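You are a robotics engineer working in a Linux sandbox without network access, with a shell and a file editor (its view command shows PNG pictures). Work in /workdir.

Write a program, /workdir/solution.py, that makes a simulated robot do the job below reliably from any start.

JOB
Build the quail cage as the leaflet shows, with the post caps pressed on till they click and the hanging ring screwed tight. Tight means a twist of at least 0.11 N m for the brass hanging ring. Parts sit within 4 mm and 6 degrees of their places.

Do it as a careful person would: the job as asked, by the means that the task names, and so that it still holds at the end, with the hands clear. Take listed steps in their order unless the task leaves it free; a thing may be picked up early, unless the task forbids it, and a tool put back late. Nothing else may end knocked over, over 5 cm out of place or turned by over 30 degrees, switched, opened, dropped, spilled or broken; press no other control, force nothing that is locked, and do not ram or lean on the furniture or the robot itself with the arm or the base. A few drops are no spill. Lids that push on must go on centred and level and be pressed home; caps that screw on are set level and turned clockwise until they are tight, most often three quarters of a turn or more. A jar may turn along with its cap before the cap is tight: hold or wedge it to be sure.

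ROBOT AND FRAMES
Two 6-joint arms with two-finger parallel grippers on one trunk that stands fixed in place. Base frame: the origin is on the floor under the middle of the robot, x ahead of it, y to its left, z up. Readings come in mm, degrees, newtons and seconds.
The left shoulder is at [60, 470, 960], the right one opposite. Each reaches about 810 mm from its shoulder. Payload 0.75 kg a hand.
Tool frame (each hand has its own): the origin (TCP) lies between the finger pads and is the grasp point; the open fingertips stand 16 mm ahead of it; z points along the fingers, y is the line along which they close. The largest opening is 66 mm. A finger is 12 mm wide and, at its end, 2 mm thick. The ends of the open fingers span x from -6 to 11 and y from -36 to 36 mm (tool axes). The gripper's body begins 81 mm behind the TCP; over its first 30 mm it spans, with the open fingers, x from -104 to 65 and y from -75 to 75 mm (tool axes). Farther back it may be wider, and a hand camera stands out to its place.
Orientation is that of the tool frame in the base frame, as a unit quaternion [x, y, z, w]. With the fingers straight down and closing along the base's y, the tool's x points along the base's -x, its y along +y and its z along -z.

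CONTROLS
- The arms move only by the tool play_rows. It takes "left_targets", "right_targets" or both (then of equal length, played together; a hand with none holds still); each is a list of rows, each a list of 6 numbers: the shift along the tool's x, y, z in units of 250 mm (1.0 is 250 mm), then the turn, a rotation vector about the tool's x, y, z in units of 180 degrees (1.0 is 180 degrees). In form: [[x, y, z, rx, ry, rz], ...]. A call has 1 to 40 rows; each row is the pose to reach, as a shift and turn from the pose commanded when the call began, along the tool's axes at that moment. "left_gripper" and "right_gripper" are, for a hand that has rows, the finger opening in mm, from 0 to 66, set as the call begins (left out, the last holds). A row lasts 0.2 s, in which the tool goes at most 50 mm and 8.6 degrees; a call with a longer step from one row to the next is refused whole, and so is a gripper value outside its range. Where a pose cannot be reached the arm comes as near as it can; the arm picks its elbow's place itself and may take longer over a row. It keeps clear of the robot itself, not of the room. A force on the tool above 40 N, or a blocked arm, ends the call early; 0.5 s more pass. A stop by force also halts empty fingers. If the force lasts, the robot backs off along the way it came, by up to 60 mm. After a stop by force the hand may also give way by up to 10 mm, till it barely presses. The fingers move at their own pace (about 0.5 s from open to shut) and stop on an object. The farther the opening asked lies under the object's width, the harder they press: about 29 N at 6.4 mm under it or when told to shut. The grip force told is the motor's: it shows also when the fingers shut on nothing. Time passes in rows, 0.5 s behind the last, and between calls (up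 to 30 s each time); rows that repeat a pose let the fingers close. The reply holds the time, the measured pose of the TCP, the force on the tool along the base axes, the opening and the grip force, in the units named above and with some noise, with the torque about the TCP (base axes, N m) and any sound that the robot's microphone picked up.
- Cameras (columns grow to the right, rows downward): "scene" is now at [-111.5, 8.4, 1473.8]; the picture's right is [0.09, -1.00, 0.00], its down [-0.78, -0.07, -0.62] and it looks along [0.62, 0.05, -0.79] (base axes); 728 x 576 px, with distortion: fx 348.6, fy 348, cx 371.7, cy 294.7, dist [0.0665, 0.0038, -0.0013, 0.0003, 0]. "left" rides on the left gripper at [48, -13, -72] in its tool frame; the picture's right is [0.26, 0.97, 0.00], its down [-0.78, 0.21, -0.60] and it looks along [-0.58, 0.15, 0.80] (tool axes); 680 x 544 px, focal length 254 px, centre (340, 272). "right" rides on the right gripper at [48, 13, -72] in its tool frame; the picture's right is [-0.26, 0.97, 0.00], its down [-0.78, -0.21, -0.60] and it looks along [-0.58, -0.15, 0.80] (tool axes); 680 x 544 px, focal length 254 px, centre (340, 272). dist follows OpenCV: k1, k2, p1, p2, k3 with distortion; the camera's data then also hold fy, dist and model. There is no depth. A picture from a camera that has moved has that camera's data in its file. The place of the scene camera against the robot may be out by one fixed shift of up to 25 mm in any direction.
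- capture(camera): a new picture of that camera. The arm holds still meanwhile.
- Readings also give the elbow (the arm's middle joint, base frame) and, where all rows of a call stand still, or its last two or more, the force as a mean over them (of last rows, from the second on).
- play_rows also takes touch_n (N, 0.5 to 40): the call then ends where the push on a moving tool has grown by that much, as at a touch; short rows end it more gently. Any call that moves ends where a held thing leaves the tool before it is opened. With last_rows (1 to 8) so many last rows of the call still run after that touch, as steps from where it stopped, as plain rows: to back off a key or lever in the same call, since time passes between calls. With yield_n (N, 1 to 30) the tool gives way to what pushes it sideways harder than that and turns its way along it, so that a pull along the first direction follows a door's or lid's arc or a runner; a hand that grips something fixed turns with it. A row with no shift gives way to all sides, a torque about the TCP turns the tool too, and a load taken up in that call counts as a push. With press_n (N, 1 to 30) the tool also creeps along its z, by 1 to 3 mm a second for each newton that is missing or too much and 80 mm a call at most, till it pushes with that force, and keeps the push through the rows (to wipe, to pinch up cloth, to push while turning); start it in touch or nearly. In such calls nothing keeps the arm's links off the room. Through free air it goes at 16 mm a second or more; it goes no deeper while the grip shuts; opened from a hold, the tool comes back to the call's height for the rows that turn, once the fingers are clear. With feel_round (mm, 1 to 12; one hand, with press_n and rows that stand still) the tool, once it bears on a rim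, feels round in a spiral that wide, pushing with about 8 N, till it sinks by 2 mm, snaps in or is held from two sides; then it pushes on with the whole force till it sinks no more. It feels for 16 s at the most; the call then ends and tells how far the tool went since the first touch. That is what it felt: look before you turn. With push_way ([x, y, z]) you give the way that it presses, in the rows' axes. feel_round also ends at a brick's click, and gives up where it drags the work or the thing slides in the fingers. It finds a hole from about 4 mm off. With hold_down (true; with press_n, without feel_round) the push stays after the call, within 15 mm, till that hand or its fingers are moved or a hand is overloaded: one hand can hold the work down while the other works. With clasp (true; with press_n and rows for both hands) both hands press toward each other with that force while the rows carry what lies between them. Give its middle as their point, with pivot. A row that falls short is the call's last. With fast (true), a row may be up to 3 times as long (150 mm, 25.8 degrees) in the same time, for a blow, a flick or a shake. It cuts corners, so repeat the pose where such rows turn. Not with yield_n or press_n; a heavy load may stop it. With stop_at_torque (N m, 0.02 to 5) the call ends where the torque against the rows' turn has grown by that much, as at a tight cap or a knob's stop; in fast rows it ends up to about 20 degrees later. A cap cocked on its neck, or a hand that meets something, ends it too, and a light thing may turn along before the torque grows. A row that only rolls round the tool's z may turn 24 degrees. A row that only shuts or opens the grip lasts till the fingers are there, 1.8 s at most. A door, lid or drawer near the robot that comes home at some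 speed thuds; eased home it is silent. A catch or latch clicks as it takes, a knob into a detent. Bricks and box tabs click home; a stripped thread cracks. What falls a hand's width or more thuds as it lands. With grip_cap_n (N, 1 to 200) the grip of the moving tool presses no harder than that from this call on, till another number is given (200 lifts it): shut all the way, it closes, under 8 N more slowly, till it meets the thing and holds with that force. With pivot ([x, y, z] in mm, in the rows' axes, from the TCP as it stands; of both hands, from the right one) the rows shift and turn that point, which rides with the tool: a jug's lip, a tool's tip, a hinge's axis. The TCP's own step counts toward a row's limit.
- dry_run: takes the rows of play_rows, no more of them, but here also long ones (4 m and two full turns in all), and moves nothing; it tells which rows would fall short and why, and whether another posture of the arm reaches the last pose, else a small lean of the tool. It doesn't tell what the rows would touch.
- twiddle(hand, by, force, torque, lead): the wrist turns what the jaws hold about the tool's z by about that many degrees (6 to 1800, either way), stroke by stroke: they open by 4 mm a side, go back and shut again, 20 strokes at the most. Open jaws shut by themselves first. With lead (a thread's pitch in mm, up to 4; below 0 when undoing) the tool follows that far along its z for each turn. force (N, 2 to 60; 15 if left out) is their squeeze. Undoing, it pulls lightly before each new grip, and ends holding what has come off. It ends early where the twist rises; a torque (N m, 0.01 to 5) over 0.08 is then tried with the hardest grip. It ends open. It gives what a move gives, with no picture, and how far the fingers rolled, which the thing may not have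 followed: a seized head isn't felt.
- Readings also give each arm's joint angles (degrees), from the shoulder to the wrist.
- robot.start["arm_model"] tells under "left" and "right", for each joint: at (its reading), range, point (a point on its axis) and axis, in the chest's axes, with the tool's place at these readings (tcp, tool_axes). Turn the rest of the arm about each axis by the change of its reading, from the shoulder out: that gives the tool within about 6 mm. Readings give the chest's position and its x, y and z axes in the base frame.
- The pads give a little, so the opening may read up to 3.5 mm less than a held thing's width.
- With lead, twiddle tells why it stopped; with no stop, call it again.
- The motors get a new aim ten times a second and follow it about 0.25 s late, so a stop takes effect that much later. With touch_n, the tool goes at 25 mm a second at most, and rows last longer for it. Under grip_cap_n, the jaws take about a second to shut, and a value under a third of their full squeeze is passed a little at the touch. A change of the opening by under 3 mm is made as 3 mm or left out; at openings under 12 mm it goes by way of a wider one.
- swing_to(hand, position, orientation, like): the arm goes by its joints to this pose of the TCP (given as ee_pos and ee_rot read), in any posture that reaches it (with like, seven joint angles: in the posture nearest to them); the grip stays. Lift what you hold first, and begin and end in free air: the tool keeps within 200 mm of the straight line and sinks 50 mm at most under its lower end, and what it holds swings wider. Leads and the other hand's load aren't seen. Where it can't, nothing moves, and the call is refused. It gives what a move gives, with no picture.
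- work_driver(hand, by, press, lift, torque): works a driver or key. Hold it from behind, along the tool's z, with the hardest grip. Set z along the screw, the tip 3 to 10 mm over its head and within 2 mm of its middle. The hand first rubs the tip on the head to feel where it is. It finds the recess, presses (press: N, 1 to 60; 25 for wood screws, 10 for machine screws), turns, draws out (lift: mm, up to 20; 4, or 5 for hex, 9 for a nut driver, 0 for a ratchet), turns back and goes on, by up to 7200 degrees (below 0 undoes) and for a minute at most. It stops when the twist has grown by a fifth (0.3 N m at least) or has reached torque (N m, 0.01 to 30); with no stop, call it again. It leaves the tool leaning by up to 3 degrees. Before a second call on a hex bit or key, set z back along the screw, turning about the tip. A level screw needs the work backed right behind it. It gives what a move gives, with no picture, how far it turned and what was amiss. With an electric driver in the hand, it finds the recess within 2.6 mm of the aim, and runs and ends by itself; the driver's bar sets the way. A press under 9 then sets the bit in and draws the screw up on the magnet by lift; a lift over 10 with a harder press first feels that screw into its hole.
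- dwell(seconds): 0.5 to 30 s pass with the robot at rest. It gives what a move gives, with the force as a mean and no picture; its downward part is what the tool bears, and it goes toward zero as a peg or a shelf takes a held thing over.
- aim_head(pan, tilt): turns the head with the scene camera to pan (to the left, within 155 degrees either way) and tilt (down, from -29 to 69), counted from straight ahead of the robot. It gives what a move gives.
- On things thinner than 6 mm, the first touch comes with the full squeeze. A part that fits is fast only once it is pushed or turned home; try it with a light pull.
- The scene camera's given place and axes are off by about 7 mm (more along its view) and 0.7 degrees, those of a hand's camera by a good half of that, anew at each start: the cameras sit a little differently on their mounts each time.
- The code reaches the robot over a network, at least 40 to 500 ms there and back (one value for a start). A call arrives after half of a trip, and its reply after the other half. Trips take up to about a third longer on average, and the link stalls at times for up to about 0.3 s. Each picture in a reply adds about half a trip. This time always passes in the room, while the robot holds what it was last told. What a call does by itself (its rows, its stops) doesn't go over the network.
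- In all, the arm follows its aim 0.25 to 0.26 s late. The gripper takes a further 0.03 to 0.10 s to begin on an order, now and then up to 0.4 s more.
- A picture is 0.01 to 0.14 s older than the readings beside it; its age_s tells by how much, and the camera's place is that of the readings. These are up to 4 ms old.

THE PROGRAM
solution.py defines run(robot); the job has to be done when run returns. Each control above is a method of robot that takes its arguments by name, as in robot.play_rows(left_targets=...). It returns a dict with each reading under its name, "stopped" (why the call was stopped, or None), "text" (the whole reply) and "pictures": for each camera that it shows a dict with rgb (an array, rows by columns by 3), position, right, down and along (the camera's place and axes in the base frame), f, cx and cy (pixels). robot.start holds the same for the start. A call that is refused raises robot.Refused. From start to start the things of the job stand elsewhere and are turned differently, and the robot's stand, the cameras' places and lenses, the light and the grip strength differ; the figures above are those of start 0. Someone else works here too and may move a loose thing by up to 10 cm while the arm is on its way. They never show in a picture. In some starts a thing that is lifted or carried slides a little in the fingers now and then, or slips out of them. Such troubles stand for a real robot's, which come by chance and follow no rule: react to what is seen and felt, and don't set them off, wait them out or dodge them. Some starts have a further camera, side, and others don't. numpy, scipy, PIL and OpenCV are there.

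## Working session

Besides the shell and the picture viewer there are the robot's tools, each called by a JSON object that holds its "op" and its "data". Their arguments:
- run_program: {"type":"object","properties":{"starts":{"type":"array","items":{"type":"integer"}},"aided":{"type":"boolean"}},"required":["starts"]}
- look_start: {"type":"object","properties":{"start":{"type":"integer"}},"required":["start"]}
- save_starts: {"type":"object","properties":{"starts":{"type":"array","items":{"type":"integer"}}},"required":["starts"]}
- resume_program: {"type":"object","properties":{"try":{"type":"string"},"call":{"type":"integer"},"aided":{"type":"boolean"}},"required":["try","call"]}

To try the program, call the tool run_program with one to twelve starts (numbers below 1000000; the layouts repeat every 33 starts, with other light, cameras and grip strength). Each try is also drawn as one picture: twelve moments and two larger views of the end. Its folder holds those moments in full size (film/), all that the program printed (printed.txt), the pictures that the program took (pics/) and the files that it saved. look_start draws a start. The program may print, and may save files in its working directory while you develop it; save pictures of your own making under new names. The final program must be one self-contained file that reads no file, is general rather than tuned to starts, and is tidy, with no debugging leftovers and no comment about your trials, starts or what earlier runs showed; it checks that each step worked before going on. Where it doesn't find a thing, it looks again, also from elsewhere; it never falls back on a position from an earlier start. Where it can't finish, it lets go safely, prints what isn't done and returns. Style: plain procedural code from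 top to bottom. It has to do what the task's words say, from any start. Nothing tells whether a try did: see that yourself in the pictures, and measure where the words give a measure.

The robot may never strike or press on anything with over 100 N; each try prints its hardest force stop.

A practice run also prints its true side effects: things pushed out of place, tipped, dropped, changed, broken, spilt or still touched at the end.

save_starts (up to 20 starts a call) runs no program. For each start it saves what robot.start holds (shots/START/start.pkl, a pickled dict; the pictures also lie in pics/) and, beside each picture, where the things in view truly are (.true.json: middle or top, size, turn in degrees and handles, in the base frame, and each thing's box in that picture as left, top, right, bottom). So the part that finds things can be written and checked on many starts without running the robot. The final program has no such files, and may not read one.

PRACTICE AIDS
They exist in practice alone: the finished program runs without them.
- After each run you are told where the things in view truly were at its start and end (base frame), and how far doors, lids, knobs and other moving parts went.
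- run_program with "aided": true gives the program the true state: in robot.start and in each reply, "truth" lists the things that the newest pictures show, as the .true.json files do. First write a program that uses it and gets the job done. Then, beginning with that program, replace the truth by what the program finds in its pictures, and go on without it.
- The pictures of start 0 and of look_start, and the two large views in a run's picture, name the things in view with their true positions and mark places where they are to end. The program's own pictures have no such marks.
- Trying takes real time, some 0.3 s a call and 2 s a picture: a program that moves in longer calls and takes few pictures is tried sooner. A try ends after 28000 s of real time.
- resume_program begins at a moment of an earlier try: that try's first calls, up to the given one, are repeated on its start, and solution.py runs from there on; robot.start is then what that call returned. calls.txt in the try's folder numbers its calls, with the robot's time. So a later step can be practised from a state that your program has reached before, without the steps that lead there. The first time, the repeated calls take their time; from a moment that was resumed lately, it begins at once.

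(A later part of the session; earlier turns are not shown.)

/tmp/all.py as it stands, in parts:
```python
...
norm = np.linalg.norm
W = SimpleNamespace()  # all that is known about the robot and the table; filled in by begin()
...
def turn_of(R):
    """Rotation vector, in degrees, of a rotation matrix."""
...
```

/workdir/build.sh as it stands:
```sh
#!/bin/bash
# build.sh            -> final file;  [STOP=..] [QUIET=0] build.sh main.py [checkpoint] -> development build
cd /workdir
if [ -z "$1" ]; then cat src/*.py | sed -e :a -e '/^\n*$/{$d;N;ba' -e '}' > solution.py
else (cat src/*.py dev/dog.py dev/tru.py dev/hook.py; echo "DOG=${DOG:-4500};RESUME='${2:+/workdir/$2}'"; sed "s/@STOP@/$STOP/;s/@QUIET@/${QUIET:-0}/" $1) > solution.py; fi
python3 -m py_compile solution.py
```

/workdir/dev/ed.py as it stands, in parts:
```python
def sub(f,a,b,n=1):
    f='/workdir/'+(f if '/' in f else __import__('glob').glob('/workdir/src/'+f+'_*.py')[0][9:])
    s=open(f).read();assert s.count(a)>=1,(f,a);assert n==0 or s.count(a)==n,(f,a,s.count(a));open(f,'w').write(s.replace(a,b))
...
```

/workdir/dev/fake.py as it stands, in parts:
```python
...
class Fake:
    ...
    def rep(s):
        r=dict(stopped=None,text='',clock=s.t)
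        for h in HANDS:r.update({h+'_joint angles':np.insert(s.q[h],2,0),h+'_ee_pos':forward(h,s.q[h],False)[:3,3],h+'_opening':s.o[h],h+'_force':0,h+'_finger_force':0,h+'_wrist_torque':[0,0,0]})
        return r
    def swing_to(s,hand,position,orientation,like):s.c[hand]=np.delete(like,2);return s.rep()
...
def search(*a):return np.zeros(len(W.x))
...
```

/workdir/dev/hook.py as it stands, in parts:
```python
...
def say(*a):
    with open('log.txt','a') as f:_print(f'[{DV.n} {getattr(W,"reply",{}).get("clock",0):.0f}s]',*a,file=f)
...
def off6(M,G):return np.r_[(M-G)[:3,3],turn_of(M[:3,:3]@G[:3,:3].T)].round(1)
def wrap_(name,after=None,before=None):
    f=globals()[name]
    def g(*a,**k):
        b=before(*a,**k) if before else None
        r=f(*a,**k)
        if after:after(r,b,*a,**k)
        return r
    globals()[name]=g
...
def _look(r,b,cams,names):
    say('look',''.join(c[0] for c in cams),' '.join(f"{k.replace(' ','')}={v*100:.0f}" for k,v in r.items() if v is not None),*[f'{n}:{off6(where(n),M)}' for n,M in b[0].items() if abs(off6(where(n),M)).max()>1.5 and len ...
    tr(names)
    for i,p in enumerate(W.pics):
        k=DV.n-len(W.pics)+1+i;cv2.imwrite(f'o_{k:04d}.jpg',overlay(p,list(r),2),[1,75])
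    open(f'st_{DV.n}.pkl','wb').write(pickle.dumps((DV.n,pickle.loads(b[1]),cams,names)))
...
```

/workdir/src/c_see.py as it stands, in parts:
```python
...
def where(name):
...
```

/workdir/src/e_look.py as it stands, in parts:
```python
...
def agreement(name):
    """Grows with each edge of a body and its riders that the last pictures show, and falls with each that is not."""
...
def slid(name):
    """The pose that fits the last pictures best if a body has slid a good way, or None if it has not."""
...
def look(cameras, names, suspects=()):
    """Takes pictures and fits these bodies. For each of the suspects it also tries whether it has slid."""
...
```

```bash
cd /workdir; cat src/h*.py
```

```text
# ---------------------------------------------------------------- making room

def new_job(name, seats, entry, base="floor", mates=(), keys=((0, 0, 0),), hover=None, drops=(0,),
            play=(0.5, 0.5, 1, 0.5, 0.5, 1), suits=bool, push=5, fasten=None):
    """A part and where it is to go. seats() gives the poses that will do; entry is the height over the seat at
    which it meets its mates, with its points keys; it is carried in at the height hover and may be let go at the
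    heights drops; play is how much it may then lie off its seat on the body base. suits(grasp) sifts the grasps,
    push is how far the arm may be driven beyond a part that sticks, and fasten(hand, job, seat) fixes it once it
    has been lowered."""
    return SimpleNamespace(name=name, seats=seats, entry=entry, base=base, mates=list(mates), keys=np.array(keys, float),
                           hover=hover or entry + 18, drops=drops, play=play, suits=suits, push=push, fasten=fasten)


def spun(M, yaws):
    return [M @ flat(0, 0, 0, yaw) for yaw in yaws]


def building_place():
    """Where both arms reach round the cage: between the racks, at the front edge of the table. The gate goes in
    with the left arm, so on the right half of the table the cage is turned with its front towards that arm."""
    racks, yaw = where("racks"), yaw_of(where("floor"))
    y = np.clip(90.0, racks[1, 3] - 35, racks[1, 3] + 60)
    yaws = [yaw + wrap(square - yaw) for square in ((180, 270) if y < 70 else (0, 90, 180, 270))]
    return flat(racks[0, 3] + 338, y, TABLE + FLOOR, min(yaws, key=lambda square: abs(square - yaw)))


def floor_way():
    """Poses of the floor from where it lies to the building place. It is turned in the middle of the lane."""
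    floor, racks = where("floor"), where("racks")
    stops, twist = [floor, W.site], abs(wrap(yaw_of(W.site) - yaw_of(floor)))
    if twist > 8:
        square = yaw_of(floor) - wrap(yaw_of(floor) - yaw_of(W.site), 90)
        ahead = [(480, square), (385, square)] if abs(wrap(square - yaw_of(W.site))) > 1 else [(450, square)]
        ahead = [(x, yaw) for x, yaw in ahead if floor[0, 3] > racks[0, 3] + x + 20]
        if not ahead or abs(wrap(square - yaw_of(W.site))) > 1:
            ahead.append((385, yaw_of(W.site)))
        stops[1:1] = [flat(racks[0, 3] + x, racks[1, 3] + 14, TABLE + FLOOR, yaw) for x, yaw in ahead]
    way = [floor]
    for a, b in zip(stops, stops[1:]):
        count = int(norm((b - a)[:3, 3]) / 22 + abs(wrap(yaw_of(b) - yaw_of(a))) / 7) + 1
        way += [between(a, b, k / count) for k in range(1, count + 1)]
    return way


def off_the_floor(point, poses):
    """Least distance of a point from the floor at these poses."""
    return min(norm(np.maximum(np.abs(carry(inv(M), point)[:2]) - 105, 0)) for M in poses)


def free_spots(name, hand, near, wanted):
    """A few wanted places on the table with room for the hand, the nearest to the point near first."""
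    world = solids(without=name)
    spots = carry(where("racks"), [(x, y, 0) for x in range(280, 600, 20) for y in range(-560, 590, 20)])
    spots[:, 2] = TABLE
    inward = unit((SHOULDER[hand] - spots) * [1, 1, 0])
    for height, radius, lean in ((30, 55, 0), (110, 70, 0), (170, 85, 0), (100, 70, 85))[:3 if name in WELLS else 4]:
        balls = np.c_[spots + height * UP + lean * inward, np.full(len(spots), radius)]
        clear = gaps(world, balls) >= min(height - radius, 0) - 0.01
        spots, inward = spots[clear], inward[clear]
    chosen = []
    for place in sorted(filter(wanted, spots), key=lambda place: norm(place - near)):
        if len(chosen) < 5 and all(norm(place - other) > 45 for other in chosen):
            chosen.append(place)
    return chosen


def distance_from(hand, point):
    return norm((point - SHOULDER[hand])[:2])


def own_side(hand, point, least=90):
    """Whether a point lies beside the cage on the side of this hand."""
    return SENSE[hand] * (W.site[1, 3] - point[1]) > 105 + least and distance_from(hand, point) < 620


def lay_job(name, hand, near, wanted, standing=False):
    """Lays a small part on a free spot, caps and ring with their heads towards the hand's shoulder."""
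    seats = []
    for place in free_spots(name, hand, near, wanted):
        if standing or name in WELLS:
            seats += spun(pose(place), ROUND)
        else:
            yaw = np.degrees(np.arctan2(*(SHOULDER[hand] - place)[1::-1]))
            rests = spun(LYING[kind(name)], (0, 180) if name == "ring" else ROUND)
            level = max(rests, key=lambda rest: rest[2, :2] @ where(name)[2, :2] if name == "ring" or
                        abs(where(name)[2, 2]) < 0.7 else 0)
            seats += [flat(*place, yaw + more) @ level for more in (0, -15, 15, -30, 30)]
    return new_job(name, lambda: seats, 0.0, base=None, hover=35, play=(2, 2, 0.2, 0.2, 0.2, 5))


def side_job(name, hand, standing=False):
    """Lays a small part on the hand's side, out of the way of the floor."""
    way, least = floor_way(), 240 if name in WELLS else 380
    return lay_job(name, hand, where(name)[:3, 3] * [0.5, 1, 1] + [150, 0, 0], standing=standing, wanted=lambda place: (
        own_side(hand, place, 45 if name in WELLS else 90) and least < distance_from(hand, place) < 570
        and off_the_floor(place, way) > 50))


def middle_job(name, hand):
    """Lays a small part where the hand can take it over from the other one."""
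    return lay_job(name, hand, np.array([300, 0, TABLE]), lambda place: distance_from(hand, place) < 650)


def nearer_hand(name):
    return min(HANDS, key=lambda hand: distance_from(hand, where(name)[:3, 3]))


def in_the_way(name):
    point = middle_ball(name, where(name))[0, :3]
    return (off_the_floor(point, floor_way()[1:]) < min(off_the_floor(point, [where("floor")]) - 3, breadth(name) / 2 + 14)
            or off_the_floor(point, [W.site]) < (50 if name in WELLS else 75))


def clear_away(name, hand=None):
    """Takes a small part out of the floor's way, or to the side of a given hand. One that no hand can get at
    is left for later."""
    hunt([name], W.hints)
    if holder(name) or in_the_way(name) or hand and not own_side(hand, where(name)[:3, 3], 50):
        hands = [hand] if hand else sorted(HANDS, key=lambda side: side != nearer_hand(name))

        def stages():
            jobs = [side_job(name, side) for side in hands]
            seats = [seat for job in jobs for seat in job.seats()]
            jobs[0].seats = lambda: seats
            return [jobs[0], middle_job(name, hands[0])]

        if holder(name) or any(map(plan, stages())):
            deliver(name, stages)


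def pinch_floor(way):
    """The hand and grasp on the wood between two wells that take the floor farthest along its way."""
    world, options, wells = solids(without="floor"), [], np.array(list(WELLS.values()))
    for a, b in zip(wells, np.roll(wells, 1, axis=0)):
        across, width = unit((b - a) * [1, 1, 0]), norm((b - a)[:2]) - a[2] - b[2]
        point, yaw = a * [1, 1, 0] + across * (a[2] + width / 2) - 9 * UP, np.degrees(np.arctan2(*across[1::-1]))
        for grasp in grasps_at([point], (yaw - 90, yaw + 90), range(0, 50, 8), 0, width, 16):
            for hand in HANDS:
                costs, on_tool = [], hand_balls(hand, grasp.wide)
                for M in way:
                    cost = awkwardness(hand, M @ grasp.pose, 10, on_tool, world)
                    if cost == np.inf:
                        break
                    costs.append(cost)
                if len(costs) > 1:
                    options.append((grasp.cost + max(costs) - 4 * len(costs) / len(way), hand, grasp))
    if not options:
        raise Trouble("no grasp moves the floor")
    return min(options, key=lambda option: option[0])[1:]


def floor_is_placed():
    return norm((where("floor") - W.site)[:2, 3]) < 7 and abs(wrap(yaw_of(where("floor")) - yaw_of(W.site))) < 4


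def pull_floor(hand, grasp):
    """Draws the pinched floor along its way in short legs, as long as the pinch and the reach allow."""
    world, on_tool = solids(without="floor"), hand_balls(hand, grasp.wide)
    for _ in range(12):
        hold = inv(where("floor")) @ where(hand)
        slip = yaw_of(hold @ inv(grasp.pose))
        if floor_is_placed() or abs(slip) > 12:
            return
        hold = pose([*hold[:2, 3], grasp.pose[2, 3] - 1.5], turn([0, 0, slip]) @ grasp.pose[:3, :3])
        tools = [M @ hold for M in floor_way()[1:4]]
        costs = [awkwardness(hand, tool, 10, on_tool, world) for tool in tools] + [np.inf]
        tools = tools[:costs.index(np.inf)]
        if not tools:
            return
        drive(hand, [backward(hand, tool) for tool in tools], 0.25, free=False)
        moved = where(hand) @ inv(hold)
        put("floor", None, flat(*moved[:2, 3], TABLE + FLOOR, yaw_of(moved)), [2, 2, 0.2, 0, 0, 3])
        if not spot("floor", [hand], NUDGE * [1, 1, 0, 0, 0, 1.5]):
            return


def draw_floor():
    """Pinches the wood between two wells and draws the floor to the building place."""
    for _ in range(7):
        hunt(["floor"], W.hints)
        if floor_is_placed():
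            return
        hand, grasp = pinch_floor(floor_way())
        make_way(hand, [M @ grasp.pose for M in floor_way()])
        travel(hand, reach(hand, where("floor") @ grasp.pose @ pose([0, 0, -BACK])), grasp.wide)
        if spot("floor", [hand], NUDGE):
            settle(hand, where("floor") @ grasp.pose @ pose([0, 0, -16]), TIPS, 1.5, 3)
            slide(hand, where("floor") @ grasp.pose, 0.2)
            set_fingers(hand, 0)
            if abs(W.arm[hand].opening - grasp.width) < 7:
                pull_floor(hand, grasp)
            set_fingers(hand, grasp.ajar)
            slide(hand, where(hand) @ pose([0, 0, -BACK]))
        if not spot("floor", [hand], 2 * NUDGE):
            lose("floor")
    raise Trouble("the floor does not come to the building place")


# ---------------------------------------------------------------- the steps of the leaflet

TIGHT = 0.2  # N m, with a margin over the twist that the ring needs


def cup_job(name):
    x, y, _ = WELLS[name]
    return new_job(name, lambda: spun(where("floor") @ pose([x, y, -WELL_DEPTH]), ROUND), WELL_DEPTH,
                   mates=["floor"], hover=WELL_DEPTH + 36)


def post_job(name, corner):
    return new_job(name, lambda: spun(where("floor") @ pose(CORNER * QUARTERS[corner]), range(0, 360, 90)), TENON,
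                   mates=["floor"], keys=[(0, 0, -TENON)], hover=TENON + 32, play=(0.3, 0.3, 1, 1, 1, 1.5), push=14)


def panel_job(name, corners, rest=0.0):
    posts = [W.post_at[corner] for corner in corners]

    def seats():
        a, b = (carry(where(post), [0, 0, POST_TOP]) for post in posts)
        yaw = np.degrees(np.arctan2(*(b - a)[1::-1]))
        return spun(flat(*(a + b)[:2] / 2, where("floor")[2, 3] + rest, yaw), (0, 180))

    return new_job(name, seats, POST_TOP - rest, mates=posts, keys=[(-78, 0, 0), (78, 0, 0)],
                   hover=PEG_TOP - rest + 12, drops=range(0, 70, 8), play=(0.7, 0.7, 2, 0.7, 0.3, 0.5), push=8)


def roof_job():
    posts = [W.post_at[corner] for corner in range(4)]

    def seats():
        floor = where("floor")
        pegs = carry(inv(floor), [carry(where(post), [0, 0, PEG_TOP]) for post in posts])
        twist = np.degrees(np.mean([cross(corner, peg)[2] for corner, peg in zip(QUARTERS, pegs)]) / (2 * CORNER))
        return spun(floor @ flat(*pegs.mean(0)[:2], POST_TOP, twist), range(0, 360, 90))

    return new_job("roof", seats, PEG_TOP - POST_TOP, mates=posts, keys=CORNER * np.array(QUARTERS),
                   play=(0.7, 0.7, 1, 0.3, 0.3, 0.4))


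def place(job):
    deliver(job.name, lambda: [job])
    W.placed.append(job.name)


def corner_point(corner):
    return carry(where("floor"), CORNER * QUARTERS[corner])


def place_post():
    """Puts the nearest post into the free socket that is hardest to reach."""
    name = next(post for post in POSTS if post not in W.placed)
    free = [corner for corner in range(4) if corner not in W.post_at]
    corner = max(free, key=lambda k: distance_from("right", corner_point(k)))
    place(post_job(name, corner))
    W.post_at[corner] = name


SIDES = {"left": (1, 2), "back": (0, 1), "right": (3, 0), "front": (2, 3)}


def place_wall(side):
    """Slides a wall in. The wall that is farthest off in its rack is kept for the side that suits it best."""
    walls = [name for name in PANELS[2:] if name not in W.placed]
    if len(walls) > 1 and not any(map(holder, walls)):
        sides = list(SIDES)[list(SIDES).index(side):3]
        plans = [plan(panel_job(walls[-1], SIDES[other])) for other in sides]
        if np.argmin([choice.cost if choice else np.inf for choice in plans]) == 0:
            walls.reverse()
    place(panel_job(max(walls, key=lambda wall: holder(wall) is not None), SIDES[side]))


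def press_on(hand, job, seat):
    """Presses a cap that has found its peg, harder and harder, until it clicks."""
    for force in (14, 22, 30):
        if W.clicks == job.clicks and height_over(job.name, seat) < job.entry - 2:
            press(hand, force)
    if W.clicks > job.clicks:
        W.fastened.append(job.name)
    return job.name in W.fastened


def cap_job(name, corner):
    post = W.post_at[corner]
    job = new_job(name, lambda: spun(pose(carry(where(post), [0, 0, POST_TOP + ROOF_PLATE])), ROUND),
                  PEG_TOP - POST_TOP - ROOF_PLATE, base=post, mates=[post], push=6, fasten=press_on,
                  suits=lambda grasp: grasp.pose[2, 2] < -0.5)
    job.clicks = W.clicks
    return job


def cap_costs(corner):
    """For each hand, how awkward it is to put a cap on at this corner."""
    job, world = cap_job(CAPS[0], corner), solids()
    grasps = grasps_at([(0, 0, 12)], [0], [48], 48, 20.5, 11)
    return {hand: min(9, *(drop_for(hand, grasp, job, seat, world)[0] for grasp in grasps for seat in job.seats()))
            for hand in HANDS}


def place_cap():
    """Puts the handiest cap on the bare peg that most needs one of the hands."""
    costs = {corner: cap_costs(corner) for corner in range(4) if corner not in W.capped}
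    corner = max(costs, key=lambda k: abs(costs[k]["left"] - costs[k]["right"]))
    caps = [cap for cap in CAPS if cap not in W.placed]
    hunt(caps, W.hints)

    def trouble(cap):
        if holder(cap) or cap in W.fastened:
            return -1
        choice = plan(cap_job(cap, corner))
        return choice.cost if choice else 10 + min(
            costs[corner][hand] + distance_from(hand, where(cap)[:3, 3]) / 100 for hand in HANDS)

    name = min(caps, key=trouble)
    hand = min(HANDS, key=lambda side: costs[corner][side] + distance_from(side, where(name)[:3, 3]) / 100)
    deliver(name, lambda: [cap_job(name, corner), side_job(name, hand), middle_job(name, hand)])
    W.placed.append(name)
    W.capped.append(corner)


def roll_to(hand, angle, step, **options):
    """Rolls the tool about its own axis alone; angle is the wrist's, counted clockwise from above."""
    aim = W.arm[hand].aim
    last = np.r_[aim[:5], SENSE[hand] * angle]
    count = int(abs(last[5] - aim[5]) / step) + 1
    return play(hand, [aim + (last - aim) * k / count for k in range(1, count + 1)] + [last], **options)


def screw_on(hand, job, seat):
    """Turns a ring that has found its stud clockwise, half a turn a stroke, until it is tight."""
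    arm, rest = W.arm[hand], height_over("ring", seat)
    if rest > job.entry + 1:
        return False
    make_way(hand, spun(where(hand), range(0, 360, 45)))
    slide(hand, tool_for(hand, lifted(seat, rest - 3)), 0.2, free=False)
    for _ in range(14):
        if not roll_to(hand, 160, 6, stop_at_torque=TIGHT):
            W.fastened.append("ring")
            return True
        set_fingers(hand, 52)
        roll_to(hand, -20, 8)
        set_fingers(hand, 0)
        check_grip(hand)
    return False


def ring_job(hand):
    """Where the arm cannot stand straight over the stud, the ring is set on leaning as little as it can."""
    def stud(lean):
        top = carry(where("roof"), KNOB_TOP * UP)
        return pose(top, turn(lean * unit(cross(UP, SHOULDER[hand] - top))))

    entry = STUD_TOP - KNOB_TOP
    upside_down = pose([0, 0, 19], pointing(0, 0))
    lean = next((lean for lean in np.arange(0, 6, 0.5)
                 if reach(hand, lifted(stud(lean), entry + 15) @ upside_down) is not None), 6)
    return new_job("ring", lambda: spun(stud(lean), ROUND), entry, base="roof", mates=["roof"], hover=entry + 12,
                   play=(0.5, 0.5, 2, 1, 1, 5), push=4, fasten=screw_on, suits=lambda grasp: grasp.pose[2, 2] < -0.99)


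def place_ring():
    """Stands the ring on the table, takes it from above and screws it on."""
    hand = nearer_hand("roof")
    deliver("ring", lambda: [ring_job(hand), side_job("ring", hand, standing=True), side_job("ring", hand),
                             middle_job("ring", hand)])
    W.placed.append("ring")
```

```bash
cd /workdir; for f in dog tru hook fake t2 off lg p1 f1 ed; do echo "#### $f"; cat dev/$f.py; done
```

```text
#### dog
import threading as _th, os as _os, time as _tm, sys as _sy, faulthandler as _fh
def _dog(limit):
    def bite():
        _tm.sleep(limit); print('WATCHDOG',flush=True); _os._exit(3)
    _th.Thread(target=bite,daemon=True).start()
#### tru
def load_truth(T,s=1.):
    g=[t for t in T if 'gate' in t['name']][0]['centre']
    put('racks',None,flat(g[0]-360,g[1]-260,TABLE),[s,s,0.1,0,0,.05])
    put('leaflet','racks',pose([700,-32,0],turn([0,17,0])),np.zeros(6))
    for k in range(4):put(f'post {k}','racks',POST_SLOTS[k],[.3,.3,.1,.7,.7,1])
    for k,n in enumerate(['gate','door','wall 0','wall 1','wall 2']):put(n,'racks',PANEL_SLOTS[k],[.5,1,.1,.1,.7,.3])
    for t in T:
        n=t['name'];x,y,z=t['centre']
        if 'floor' in n:put('floor',None,flat(x,y,TABLE+30,t['yaw']),[s,s,.1,0,0,s])
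        elif 'roof' in n:put('roof',None,flat(x,y,TABLE,t['yaw']),[s,s,.1,0,0,s])
        elif 'cup' in n or 'dish' in n:m='dish' if 'dish' in n else n.split()[0];put(m,None,flat(x,y,TABLE),[s,s,0,0,0,0])
#### hook
# ---- development instrumentation (never in the final file)
import pickle,time,traceback,os
np.set_printoptions(precision=2,suppress=True,linewidth=200)
DV=SimpleNamespace(n=0,log=[],truth={},t0=time.time(),quiet=False)
class Proxy:
    def __init__(s,r):s.r=r;s.start=r.start;s.Refused=r.Refused
    def __getattr__(s,k):
        def f(**a):
            r=getattr(s.r,k)(**a);DV.n+=1
            if r.get('truth'):DV.truth=r['truth']
            if r.get('stopped'):say('STOPPED',k,r['stopped'])
            t=r.get('text','')
            for w in('click','thud','crack','sound'):
                if w in t:say('SOUND',[l for l in t.split('\n') if w in l]);break
            return r
        return f
_print=print
def say(*a):
    with open('log.txt','a') as f:_print(f'[{DV.n} {getattr(W,"reply",{}).get("clock",0):.0f}s]',*a,file=f)
def print(*a,**k):say('PRINT',*a);_print(f'[{DV.n}]',*a,flush=True)
def off6(M,G):return np.r_[(M-G)[:3,3],turn_of(M[:3,:3]@G[:3,:3].T)].round(1)
def wrap_(name,after=None,before=None):
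    f=globals()[name]
    def g(*a,**k):
        b=before(*a,**k) if before else None
        r=f(*a,**k)
        if after:after(r,b,*a,**k)
        return r
    globals()[name]=g
def overlay(pic,names=None,sc=1):
    im=cv2.resize(np.clip(pic.rgb,0,255).astype(np.uint8)[:,:,::-1],None,fx=sc,fy=sc,interpolation=cv2.INTER_CUBIC);C=where(pic.eye);w=solids();b=arm_balls_seen(pic.camera)
    for n in names or [n for n in W.bodies if known(n)]:
        v=visible_edges(pic,C,n,where(n),w,b)
        if not len(v.u):continue
        o,c=edge_offsets(pic,v,1.)
        for p,ok in zip(v.u,(c>0)&(abs(o)<1)):cv2.circle(im,tuple(int(a) for a in np.rint((p+.5)*sc-.5)),1 if sc>1 else 0,(0,255,0) if ok else (255,0,255),-1)
    return im
def state():return {k:v for k,v in vars(W).items() if k not in('robot','shapes','grasps','pics','reply')}
def ck(tag):
    pickle.dump((DV.n,state()),open(f'ck_{DV.n}.pkl','wb'));say('CK',tag,'wall %.0f cpu %.0f'%(time.time()-DV.t0,time.process_time()))
TN=dict(floor='floor',roof='roof',dish='dish',blue='blue',yellow='yellow',post='corner post',wall='wall',gate='gate',door='door',cap='cap',ring='ring')
def tr(names):
    out=[]
    for n in names:
        if not known(n) or len(names)>8:continue
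        h=W.shapes[kind(n)].hull;c=carry(where(n),(h.min(0)+h.max(0))/2)
        T=[t for t in DV.truth if TN[kind(n)] in t['name']]
        if T:
            t=min(T,key=lambda t:norm(c-t['centre']))
            if norm(c-t['centre'])<40:out.append(f"{n}{(c-t['centre']).round(1)}t{t['tilt']}/{np.degrees(np.arccos(min(where(n)[2,2],1))):.1f}")
    if out:say('      est-true',*out)
def _look(r,b,cams,names):
    say('look',''.join(c[0] for c in cams),' '.join(f"{k.replace(' ','')}={v*100:.0f}" for k,v in r.items() if v is not None),*[f'{n}:{off6(where(n),M)}' for n,M in b[0].items() if abs(off6(where(n),M)).max()>1.5 and len(names)<12])
    tr(names)
    for i,p in enumerate(W.pics):
        k=DV.n-len(W.pics)+1+i;cv2.imwrite(f'o_{k:04d}.jpg',overlay(p,list(r),2),[1,75])
    open(f'st_{DV.n}.pkl','wb').write(pickle.dumps((DV.n,pickle.loads(b[1]),cams,names)))
wrap_('look',_look,lambda cams,names:({n:where(n) for n in names},pickle.dumps(state())))
def _disc(r,b,pic,names):
    new=[n for n in b if known(n)]
    if b:say('  discover',pic.camera,*[f'{n}{where(n)[:3,3].round()}' for n in new],'scans',*DV.scans)
    DV.scans=[]
DV.scans=[]
wrap_('discover',_disc,lambda pic,names:missing(names))
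wrap_('scan',lambda r,b,pic,n,s:r[0] and DV.scans.append(f'{n[:3]}{r[0]*100:.0f}'))
def _drive(r,b,hand,path,pace=0,opening=None,free=True):
    a=W.arm[hand];DV.log.append((DV.n,hand,b,a.q.copy(),a.aim.copy(),a.way.copy(),free,a.held,path[-1]-joint_error(hand),W.reply[hand+'_force'],W.reply[hand+'_wrist_torque']))
    if not DV.quiet:say(' ',hand[0],forward(hand,path[-1])[:3,3].round(1),'err',off6(where(hand),forward(hand,path[-1])),'F',W.reply[hand+'_force'],'' if free else 'c')
wrap_('drive',_drive,lambda hand,*a,**k:(W.arm[hand].q.copy(),W.arm[hand].aim.copy()))
wrap_('set_fingers',lambda r,b,h,o:say('  fingers',o,W.arm[h].opening,W.reply[h+'_finger_force']))
wrap_('anchor',lambda r,b,h:say('  anchor',h,W.arm[h].q-W.arm[h].aim))
wrap_('plan',lambda c,b,job,*a:say('plan',job.name,c and (c.hand,float(round(c.cost,2)),'tilt',int(np.degrees(np.arccos(-c.grasp.pose[2,2]))+.5),'w',c.grasp.width,c.grasp.point,'drop',c.drop)))
wrap_('lower',lambda r,b,*a:say('  lowered to %.1f'%r))
wrap_('attempt',None,lambda f,*a:ck(f.__name__+' '+' '.join(str(getattr(x,'name',x)) for x in a)))
def run(robot):
    _dog(DOG);robot=Proxy(robot)
    try:
        if RESUME:
            DV.n,st=pickle.load(open(RESUME,'rb'));vars(W).update(st);W.robot=robot;W.shapes=make_shapes();W.grasps=make_grasps();W.reply=robot.start
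        dev_run(robot)
        print('FINISHED')
    except Exception as e:say(traceback.format_exc());print("END",repr(e))
    finally:
        pickle.dump(DV.log,open('log.pkl','wb'));ck('end')
#### fake
# a dry kinematic robot, to shake out coding errors:  fake.py start
import sys,pickle,os,glob,json
os.chdir('/tmp');src=open('/workdir/solution.py').read();exec(compile(src,'/workdir/solution.py','exec'))
st=int(sys.argv[1]);T={}
for f in sorted(glob.glob(f'/workdir/shots/{st}/pics/*.true.json')):
    for t in json.load(open(f))['things']:T[t['name'],tuple(t['centre'])]=t
class Fake:
    class Refused(Exception):pass
    def __init__(s):
        s.start=pickle.load(open(f'/workdir/shots/{st}/start.pkl','rb'));s.start['truth']=list(T.values());s.t=0
        s.q={h:joints_read(h,s.start) for h in HANDS};s.c=dict(s.q);s.o={h:66 for h in HANDS};s.w={h:np.zeros(6,int) for h in HANDS}
        s.m={h:inv(forward(h,s.q[h],False))@camera_pose(s.start['pictures'][h]) for h in HANDS}
    def rep(s):
        r=dict(stopped=None,text='',clock=s.t)
        for h in HANDS:r.update({h+'_joint angles':np.insert(s.q[h],2,0),h+'_ee_pos':forward(h,s.q[h],False)[:3,3],h+'_opening':s.o[h],h+'_force':0,h+'_finger_force':0,h+'_wrist_torque':[0,0,0]})
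        return r
    def swing_to(s,hand,position,orientation,like):s.c[hand]=np.delete(like,2);return s.rep()
    def dwell(s,seconds):return s.rep()
    def play_rows(s,**a):
        for h in HANDS:
            if h+'_targets' in a:
                A=last=forward(h,s.c[h],False)
                for r in a[h+'_targets']:
                    M=A@pose(np.array(r[:3])*250,turn(np.array(r[3:])*180));D=inv(last)@M;last=M;s.t+=.2
                    if norm(D[:3,3])>50 or norm(turn_of(D[:3,:3]))>8.6:raise s.Refused('long row')
                    c=s.c[h]=backward(h,M,False);l=weight_on(h,c)
                    s.q[h]=np.clip(s.q[h],c+LAG[1]+LAG_LOAD[1]*l,c+LAG[0]+LAG_LOAD[0]*l)
                if h+'_gripper' in a:s.o[h]=a[h+'_gripper'] or DV.width
        s.t+=.8;return s.rep()
    def capture(s,camera):
        d=dict(s.start['pictures'][camera]);s.t+=.5
        if camera in HANDS:C=forward(camera,s.q[camera],False)@s.m[camera];d.update(position=C[:3,3],right=C[:3,0],down=C[:3,1],along=C[:3,2])
        return dict(pictures={camera:d})
def fit(pic,name,least=0):return .9
def search(*a):return np.zeros(len(W.x))
def overlay(*a):return np.zeros((2,2),np.uint8)
DV.width=30;DV.quiet=True
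wrap_('take',None,lambda n,h,g:setattr(DV,'width',g.width))
wrap_('pinch_floor',lambda r,b,w:(setattr(DV,'width',r[1].width),say('pinch',r[0],len(w),r[1].point)))
F=Fake()
if len(sys.argv)>2:
    RESUME=sys.argv[2];s=pickle.load(open(RESUME,'rb'))[1]
    for h in HANDS:a=s['arm'][h];F.q[h]=a.q;F.c[h]=a.aim;F.o[h]=a.opening;F.m[h]=a.mount
else:
    def hunt(names,hints=(),first=()):
        if first:
            load_truth(F.start['truth']);go_over(HANDS,carry(where('racks'),[[500,0,0.]]),np.ones(1))
            for k,n in enumerate(CAPS+['ring']):put(n,None,flat(300+k*9,-100-70*k if k<4 else 600,TABLE,70*k)@LYING[kind(n)],np.zeros(6))
run(F)
#### t2
def dev_run(robot):
    STOP=os.environ.get('STOP','@STOP@');DV.quiet=@QUIET@
    if not RESUME:
        begin(robot);survey()
        for h in HANDS:say(h,W.x[W.arm[h].offset],W.x[W.bodies[h+' base'].block],W.x[W.bodies[h+' eye'].block])
        say('racks',where('racks')[:2,3],'floor',where('floor')[:2,3],round(yaw_of(where('floor'))),'site',W.site[:2,3],round(yaw_of(W.site)))
    if STOP=='survey':return
    if 'floor' not in W.placed:
        make_room();attempt(draw_floor);W.placed.append('floor')
    if STOP=='floor':return
    build()
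#### off
# offline helpers on top of the real core
import sys,glob,json,pickle,os,time
os.environ['OMP_NUM_THREADS']='1'
for f in sorted(glob.glob('/workdir/src/*.py')): exec(compile(open(f).read(),f,'exec'))
np.set_printoptions(precision=2,suppress=True,linewidth=200)
def loadpic(f):
    d=json.load(open(f[:-4]+'.json'));d['rgb']=cv2.imread(f)[:,:,::-1].copy();return d
def truth(st):
    T={}
    for f in sorted(glob.glob(f'/workdir/shots/{st}/pics/*.true.json')):
        for t in json.load(open(f))['things']:T[t['name'],tuple(t['centre'])]=t
    return list(T.values())
def overlay(pic,names=None,sc=1):
    im=cv2.resize(np.clip(pic.rgb,0,255).astype(np.uint8)[:,:,::-1],None,fx=sc,fy=sc,interpolation=cv2.INTER_CUBIC);C=where(pic.eye);w=solids();b=arm_balls_seen(pic.camera)
    for n in names or [n for n in W.bodies if known(n)]:
        v=visible_edges(pic,C,n,where(n),w,b)
        if not len(v.u):continue
        o,c=edge_offsets(pic,v,1.)
        for p,ok in zip(v.u,(c>0)&(abs(o)<1)):cv2.circle(im,tuple(int(a) for a in np.rint((p+.5)*sc-.5)),1 if sc>1 else 0,(0,255,0) if ok else (255,0,255),-1)
    cs=cv2.findContours(cv2.resize(pic.hidden.astype(np.uint8),None,fx=sc,fy=sc),cv2.RETR_LIST,cv2.CHAIN_APPROX_NONE)[0];cv2.drawContours(im,cs,-1,(0,255,255),1)
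    return im
def sheet(ims,cols,f='/workdir/v/a.png'):
    H=max(i.shape[0] for i in ims);Wd=max(i.shape[1] for i in ims);ims=[cv2.copyMakeBorder(i,0,H-i.shape[0],0,Wd-i.shape[1],0) for i in ims]
    while len(ims)%cols:ims.append(ims[0]*0)
    cv2.imwrite(f,np.vstack([np.hstack(ims[i:i+cols]) for i in range(0,len(ims),cols)]))
def rectify(pic,C,o,ax,ay,xr,yr,sc=6,grid=10):
    xs=np.arange(xr[0],xr[1],1/sc);ys=np.arange(yr[1],yr[0],-1/sc);X,Y=np.meshgrid(xs,ys)
    u=project(pic,C,np.array(o)+X[...,None]*np.array(ax)+Y[...,None]*np.array(ay)).astype(np.float32)
    im=np.clip(cv2.remap(pic.rgb,u,None,cv2.INTER_CUBIC)*1.25,0,255).astype(np.uint8)[:,:,::-1].copy();g=im.copy()
    for x in range(-(-xr[0]//grid)*grid,xr[1],grid):k=int(round((x-xr[0])*sc));cv2.line(g,(k,0),(k,9999),(0,255,0),1);cv2.putText(im,str(x),(k+1,10),0,.35,(0,255,255));cv2.putText(g,str(x),(k+1,10),0,.35,(0,255,255))
    for y in range(-(-yr[0]//grid)*grid,yr[1],grid):k=int(round((yr[1]-y)*sc));cv2.line(g,(0,k),(9999,k),(0,255,0),1);cv2.putText(im,str(y),(0,k-1),0,.35,(0,255,255));cv2.putText(g,str(y),(0,k-1),0,.35,(0,255,255))
    return cv2.addWeighted(im,.7,g,.3,0)
def from_truth(st):
    begin(SimpleNamespace(start=pickle.load(open(f'/workdir/shots/{st}/start.pkl','rb'))));T=truth(st);load_truth(T,.3);return T
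def feed(f,opening=66):
    h=f.split('_')[-1][:-4];d=loadpic(f);q=backward(h,camera_pose(d)@inv(W.arm[h].mount));note_joints(h,q);W.arm[h].opening=opening
    o=OTHER[h];W.arm[o].q=np.array([-30,-30,100,0,90,0.])
    return develop(h,d)
exec(open('/workdir/dev/tru.py').read())
def rundir(run):return glob.glob(f'/workdir/runs/{run}')[0] if glob.glob(f'/workdir/runs/{run}') else glob.glob(f'/workdir/runs/{run}*')[0]
def picfiles(d):
    caps=[int(l.split()[0]) for l in open(d+'/calls.txt') if 'capture' in l];fs=[f for f in sorted(glob.glob(d+'/pics/*.png')) if '/000_' not in f]
    return dict(zip(caps[::-1],fs[::-1]))
def serve(d,n,cams):
    F=picfiles(d);P={c:loadpic(F[n-len(cams)+1+i]) for i,c in enumerate(cams)}
    W.robot=SimpleNamespace(capture=lambda camera:dict(pictures=P))
def load_ck(run,n=None):
    d=rundir(run);n=n or max(int(f.split('_')[-1][:-4]) for f in glob.glob(d+'/ck_*.pkl'))
    vars(W).update(pickle.load(open(f'{d}/ck_{n}.pkl','rb'))[1]);W.shapes=make_shapes();W.grasps=make_grasps();W.pics=[]
def load_state(run,n):
    """state saved before the look that ended with call n; redoes that look and returns its shares"""
    d=rundir(run);n,st,cams,names=pickle.load(open(f'{d}/st_{n}.pkl','rb'));vars(W).update(st);W.shapes=make_shapes();W.grasps=make_grasps()
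    serve(d,n,cams);return look(cams,names)
def looks(run):return sorted(int(f.split('_')[-1][:-4]) for f in glob.glob(rundir(run)+'/st_*.pkl'))
def crop(pic,name,R=45,size=300,over=True):
    C=where(pic.eye);m=middle_ball(name,where(name))[0,:3];u0=project(pic,C,m);r=pic.f*R/max((m-C[:3,3])@C[:3,2],30);sc=size/2/r
    im=cv2.warpAffine(np.clip(pic.rgb,0,255).astype(np.uint8)[:,:,::-1].copy(),np.array([[sc,0,size/2-sc*u0[0]],[0,sc,size/2-sc*u0[1]]]),(size,size),flags=cv2.INTER_CUBIC)
    v=visible_edges(pic,C,name,where(name),solids(),arm_balls_seen(pic.camera))
    if len(v.u) and over:
        o,c=edge_offsets(pic,v,1.)
        for u,ok in zip(v.u,(c>0)&(abs(o)<1)):cv2.circle(im,tuple(((u-u0)*sc+size/2).astype(int).tolist()),1,(0,255,0) if ok else (255,0,255),-1)
    return im
#### lg
import sys,re,glob,numpy as np
run,a,b=sys.argv[1],int(sys.argv[2]),int(sys.argv[3]);mv='m' in sys.argv[4:];out=[]
for l in open(glob.glob(f'/workdir/runs/{run}')[0]+'/log.txt'):
    m=re.match(r'\[(\d+) \d+s\] *(.*)',l)
    if not m or not a<=int(m[1])<=b:continue
    t=re.sub(r' +',' ',m[2]).replace('[ ','[').replace(' ]',']')
    if re.match(r'[lr] \[',t) and not mv or t.startswith(('anchor','plan')) and 'p' not in sys.argv[4:] and not mv:continue
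    if t.startswith('fingers') and not mv and not t.startswith('fingers 0'):continue
    if t.startswith('est-true'):
        E=[(n,np.array(list(map(float,v.split()))),tt) for n,v,tt in re.findall(r'(\w+(?: \d)?)\[(.*?)\](t\S+)',t[9:])];f=[e for e in E if e[0]=='floor']
        out[-1]+=' |'+(f' F{f[0][1][:2]}' if f else '')+''.join(f' {n}{(v-(f[0][1] if f else 0)).round(1)}{tt}' for k,(n,v,tt) in enumerate(E) if n!='floor' and(k==len(E)-1 or abs(v-(f[0][1] if f else 0)).max()>2.5));out[-1]=re.sub(r' +',' ',out[-1]);continue
    if t.startswith('look'):t=re.sub(r'racks=\d+ ','',t[5:]).replace('post','p').replace('floor','f').replace('wall','w')
    if t.startswith('CK'):t=t.split(' wall ')[0] if 'place wall' not in t else t
    out.append(m[1]+' '+t[:230])
print('\n'.join(out))
#### p1
exec(open('/workdir/dev/off.py').read())
def S(c):return 'NONE' if not c else '%s%.1f t%d%s%s'%(c.hand[0],c.cost,np.degrees(np.arccos(np.clip(-c.grasp.pose[2,2],-1,1)))+.5,' d%d'%c.drop if c.drop else '',(' x%d'%c.grasp.point[0] if c.grasp.point[0] else '')+('L' if abs(c.grasp.pose-c.grasp.taken).max()>1e-6 else ''))
for st in map(int,sys.argv[1:]):
    t=time.time();from_truth(st);W.site=building_place();put('floor',None,W.site,np.zeros(6));out=[]
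    for n in WELLS:put(n,'floor',pose([*WELLS[n][:2],-14]),np.zeros(6))
    def do(job):
        c=plan(job);out.append(job.name.replace(' ','')[:1]+':'+S(c));put(job.name,job.base,inv(where(job.base))@job.seats()[c.seat if c else 0],np.zeros(6));W.placed.append(job.name)
        if c and job.name in POSTS:W.post_at[tmp[0]]=job.name
    place=do
    for k in range(4):
        tmp=[max([c for c in range(4) if c not in W.post_at],key=lambda k: distance_from("right", corner_point(k)))];place_post()
    out=[o for o in out if 'NONE' in o or float(o[3:6])>1.3]
    for s in list(SIDES)[:3]:place_wall(s)
    do(panel_job("gate", SIDES["front"]));do(panel_job("door", SIDES["front"], 46))
    if known('roof'):rp=where('roof')[:2,3].round();do(roof_job())
    else:rp=None;put('roof','floor',pose([0,0,140]),np.zeros(6))
    cc=[{h[0]:round(float(v),1) for h,v in cap_costs(k).items()} for k in range(4)]
    h=nearer_hand('roof');put('ring',None,flat(300,-SENSE[h]*560,TABLE)@LYING['ring'],np.zeros(6));j=side_job('ring',h,True);put('ring',None,j.seats()[0],np.zeros(6));j=ring_job(h);out.append('R:'+S(plan(j))+' lean%.1f'%np.degrees(np.arccos(j.seats()[0][2,2])))
    print(st,W.site[:2,3].round(),round(yaw_of(W.site)),rp,*out,'|',*['%s/%s'%(c['l'],c['r']) for c in cc],'%.0fs'%(time.time()-t),flush=True)
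#### f1
exec(open('/workdir/dev/off.py').read())
_scan=scan
def scan(p,n,s):
    r=_scan(p,n,s);LOG.append(f'{n}:{r[0]:.2f}');return r
ims=[]
for st in map(int,sys.argv[1:]):
    LOG=[];t0=time.time();S=pickle.load(open(f'/workdir/shots/{st}/start.pkl','rb'));begin(SimpleNamespace(start=S));T=truth(st)
    p=develop('scene',S['pictures']['scene']);ok=find_racks(p);p=develop('scene',S['pictures']['scene'])
    sh=[fit(p,n) for n in POSTS+PANELS];discover(p,['roof']);discover(p,['floor'])
    g=[t for t in T if 'gate' in t['name']][0]['centre'];e=where('racks')[:2,3]-[g[0]-360,g[1]-260];o=''
    for n in('floor','roof'):
        t=[t for t in T if n in t['name']][0]
        o+=f" {n} "+(f"{(where(n)[:2,3]-t['centre'][:2]-e).round()} {wrap(yaw_of(where(n))-t['yaw'],360 if n=='floor' else 90):.1f}" if known(n) else 'MISSING')
    print(st,ok,e.round(),o,LOG,len(blobs(p,'cap')),'%.1fs'%(time.time()-t0),flush=True)
#### ed
def sub(f,a,b,n=1):
    f='/workdir/'+(f if '/' in f else __import__('glob').glob('/workdir/src/'+f+'_*.py')[0][9:])
    s=open(f).read();assert s.count(a)>=1,(f,a);assert n==0 or s.count(a)==n,(f,a,s.count(a));open(f,'w').write(s.replace(a,b))
def redef(f,name,new):
    import re
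    f='/workdir/'+(f if '/' in f else __import__('glob').glob('/workdir/src/'+f+'_*.py')[0][9:])
    s=open(f).read();m=re.search(r'^def '+name+r'\(.*?(?=^\S|\Z)',s,re.S|re.M);assert m,name
    open(f,'w').write(s[:m.start()]+(new.strip('\n')+'\n\n\n' if new else '')+s[m.end():])
```

```bash
cd /workdir; cat > /tmp/e.py <<'EOF'
exec(open('/workdir/dev/ed.py').read())
sub('dev/hook.py',"def _look(r,b,cams,names):","def _look(r,b,cams,names,suspects=()):")
sub('dev/hook.py',"cams,names)))\nwrap_('look',_look,lambda cams,names:(","cams,names,suspects)))\nwrap_('shift',lambda r,b,n,*a:say('    try slid',n,off6(where(n),b)),lambda n,*a:where(n))\nwrap_('look',_look,lambda cams,names,suspects=():(")
sub('dev/off.py',"n,st,cams,names=pickle.load","n,st,cams,names,suspects=pickle.load")
sub('dev/off.py',"return look(cams,names)","return look(cams,names,suspects)")
sub('dev/hook.py',"wrap_('lower',","wrap_('press',lambda r,b,h,f:say('  pressed',f,off6(where(h),b),'clicks',W.clicks),lambda h,f:where(h))\nwrap_('roll_to',lambda r,b,h,*a,**k:say('  roll',a,k,r,'q5 %.0f'%W.arm[h].q[5],off6(where(h),b)[:3],W.reply[h+'_wrist_torque'],W.reply[h+'_force']),lambda h,*a,**k:where(h))\nwrap_('misfit',lambda r,b,j:say('  misfit',j.name,np.round(r,1)))\nwrap_('lower',")
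sub('dev/fake.py',"def search(*a)","def slid(n):return None\ndef agreement(n):return 50\ndef search(*a)")
sub('dev/fake.py',"        s.t+=.8;return s.rep()","        s.t+=.8;r=s.rep()\n        if 'press_n' in a:r['text']='a click'\n        if 'stop_at_torque' in a:\n            s.k=getattr(s,'k',0)+1\n            if s.k>5:r['stopped']='torque'\n        return r")
sub('dev/fake.py',"def swing_to(s,hand,position,orientation,like):s.c[hand]=np.delete(like,2);return s.rep()","def swing_to(s,hand,position,orientation,like):s.c[hand]=np.delete(like,2);return s.rep()\n    def aim_head(s,**a):return s.rep()")
sub('dev/fake.py',"if norm(D[:3,3])>50 or norm(turn_of(D[:3,:3]))>8.6:","if norm(D[:3,3])>50 or norm(turn_of(D[:3,:3]))>8.6:")
EOF
python3 /tmp/e.py; ./build.sh dev/t2.py; rm -f /tmp/log.txt; (time timeout 550 python3 dev/fake.py 0) 2>&1 | tail; grep -c . /tmp/log.txt; grep CK /tmp/log.txt
```

```text
[591] Trying again: no grasp brings the cap 3 to its place
[609] Trying again: no grasp brings the cap 3 to its place
[627] Trying again: no grasp brings the cap 3 to its place
[645] END Trouble('no grasp brings the cap 3 to its place')

real	0m42.203s
user	0m51.902s
sys	0m0.305s
818
[7 10s] CK clear_away dish None wall 2 cpu 2
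[24 35s] CK clear_away blue None wall 4 cpu 4
[24 35s] CK clear_away yellow None wall 4 cpu 4
[42 63s] CK clear_away cap 1 None wall 5 cpu 6
[42 63s] CK clear_away cap 2 None wall 5 cpu 6
[42 63s] CK clear_away ring left wall 5 cpu 6
[42 63s] CK clear_away cap 0 left wall 5 cpu 6
[62 100s] CK clear_away cap 3 right wall 7 cpu 8
[62 100s] CK draw_floor  wall 7 cpu 8
[79 127s] CK place dish wall 8 cpu 9
[107 164s] CK place blue wall 10 cpu 12
[134 203s] CK place yellow wall 12 cpu 15
[161 241s] CK place_post  wall 15 cpu 18
[187 274s] CK place_post  wall 16 cpu 19
[216 318s] CK place_post  wall 18 cpu 21
[245 364s] CK place_post  wall 19 cpu 23
[272 402s] CK place_wall left wall 21 cpu 26
[309 460s] CK place_wall back wall 23 cpu 28
[345 517s] CK place_wall right wall 24 cpu 30
[379 568s] CK place gate wall 25 cpu 31
[414 625s] CK place door wall 29 cpu 36
[446 674s] CK place roof wall 31 cpu 38
[477 724s] CK place_cap  wall 33 cpu 40
[508 773s] CK place_cap  wall 35 cpu 43
[539 821s] CK place_cap  wall 36 cpu 45
[573 881s] CK place_cap  wall 38 cpu 47
[645 979s] CK end wall 42 cpu 52
```

```bash
cd /workdir; ls shots | tr '\n' ' '; timeout 500 python3 dev/f1.py $(seq 0 32) 2>&1 | cut -c1-150
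```

```text
0 1 10 11 12 13 14 15 16 17 18 19 2 20 21 22 23 24 25 26 27 28 29 3 30 31 32 4 5 6 7 8 9 0 True [ 6. -1.]  floor [0. 2.] -0.1 roof [-0.  3.] 0.3 ['roof:0.83', 'floor:0.86'] 5 1.2s
1 True [-12.   7.]  floor [2. 1.] 0.7 roof [ 4. -1.] 0.4 ['roof:0.75', 'floor:0.81'] 6 1.2s
2 True [6. 9.]  floor [ 0. -0.] -0.4 roof [ 1. -3.] 0.2 ['roof:0.72', 'floor:0.81'] 6 1.3s
3 True [-8. -7.]  floor [1. 0.] -0.2 roof [ 3. -2.] -0.2 ['roof:0.69', 'floor:0.84'] 6 1.3s
4 True [ 1. -9.]  floor [2. 1.] 0.4 roof [ 5. -4.] 0.4 ['roof:0.70', 'floor:0.89'] 6 1.5s
5 True [6. 7.]  floor [1. 1.] 0.2 roof [ 2. -3.] 0.3 ['roof:0.71', 'floor:0.92'] 6 1.2s
6 True [-20.   3.]  floor [2. 0.] 0.7 roof [ 4. -4.] 0.3 ['roof:0.83', 'floor:0.78'] 6 1.3s
7 True [ 7. -9.]  floor [ 1. -0.] 0.3 roof [ 4. -1.] 0.5 ['roof:0.75', 'floor:0.84'] 5 1.2s
8 True [ 14. -12.]  floor [ 2. -1.] 0.1 roof [ 3. -6.] 0.1 ['roof:0.73', 'floor:0.81'] 6 1.2s
9 True [0. 8.]  floor [ 1. -0.] -0.3 roof [ 3. -2.] 0.3 ['roof:0.66', 'floor:0.88'] 6 1.2s
10 True [-4. -6.]  floor [ 3. -1.] 0.1 roof MISSING ['floor:0.79', 'floor:0.34'] 6 1.3s
11 True [-29.  -0.]  floor [0. 1.] 0.5 roof [3. 2.] 0.3 ['roof:0.72', 'floor:0.84'] 5 1.2s
12 True [-3. -7.]  floor [1. 0.] 0.4 roof [ 4. -2.] -0.3 ['roof:0.81', 'floor:0.84'] 6 1.3s
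13 True [-18.  10.]  floor [ 1. -0.] 0.2 roof [ 2. -3.] 0.2 ['roof:0.81', 'floor:0.86'] 6 1.4s
14 True [-12.   3.]  floor [-1. -0.] 0.2 roof [-1. -2.] 0.2 ['roof:0.84', 'floor:0.85'] 6 1.2s
15 True [ 2. 11.]  floor [-0. -1.] -0.4 roof [-2. -3.] -0.8 ['roof:0.85', 'floor:0.86'] 5 1.3s
16 True [-10. -12.]  floor [ 1. -0.] -0.0 roof [ 3. -3.] -0.3 ['roof:0.71', 'floor:0.84'] 6 1.4s
17 True [-10.  -5.]  floor [ 3. -0.] 0.1 roof [ 4. -8.] 0.6 ['roof:0.66', 'floor:0.89'] 6 1.3s
18 True [-7. -6.]  floor [-0.  0.] -0.4 roof [ 0. -1.] 0.3 ['roof:0.83', 'floor:0.91'] 6 1.3s
19 True [6. 5.]  floor [ 0. -0.] 0.3 roof [ 1. -2.] -0.4 ['roof:0.81', 'floor:0.91'] 6 1.2s
20 True [ -8. -19.]  floor [2. 3.] -0.3 roof [3. 6.] 0.3 ['roof:0.60', 'floor:0.82'] 6 1.3s
21 True [-15.  -1.]  floor [-1.  3.] 0.2 roof [-1.  5.] 0.4 ['roof:0.84', 'floor:0.81'] 6 1.3s
22 True [11.  9.]  floor [3. 0.] 0.5 roof [ 5. -3.] 0.4 ['roof:0.75', 'floor:0.85'] 5 1.3s
23 True [ 4. 13.]  floor [-1. -1.] -0.6 roof [-1. -1.] -0.5 ['roof:0.79', 'floor:0.87'] 6 1.3s
24 True [ 9. -5.]  floor [ 5. -0.] -0.7 roof [ 6. -7.] 0.5 ['roof:0.70', 'floor:0.80'] 5 1.3s
25 True [7. 0.]  floor [1. 0.] 0.5 roof [ 3. -2.] 0.4 ['roof:0.82', 'floor:0.92'] 4 1.5s
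26 True [-7. 22.]  floor [-1.  2.] 0.1 roof [-0.  6.] -0.3 ['roof:0.80', 'floor:0.80'] 6 1.4s
27 True [ 16. -14.]  floor [ 2. -1.] -0.0 roof [ 4. -4.] -0.4 ['roof:0.78', 'floor:0.85'] 6 1.3s
28 True [13. 13.]  floor [-1.  2.] -0.2 roof [-1.  3.] -0.4 ['roof:0.75', 'floor:0.85'] 6 1.4s
29 True [ 6. 14.]  floor [ 1. -0.] -0.3 roof [-1. -2.] -0.6 ['roof:0.77', 'floor:0.82'] 4 1.2s
30 True [-8. -0.]  floor [ 1. -1.] 0.3 roof [ 3. -6.] -0.1 ['roof:0.81', 'floor:0.90'] 6 1.4s
31 True [6. 7.]  floor [ 3. -1.] 0.2 roof [ 3. -5.] 0.2 ['roof:0.73', 'floor:0.82'] 6 1.3s
32 True [ -7. -13.]  floor [ 2. -1.] -0.2 roof [ 5. -6.] 0.5 ['roof:0.80', 'floor:0.86'] 6 1.3s
```

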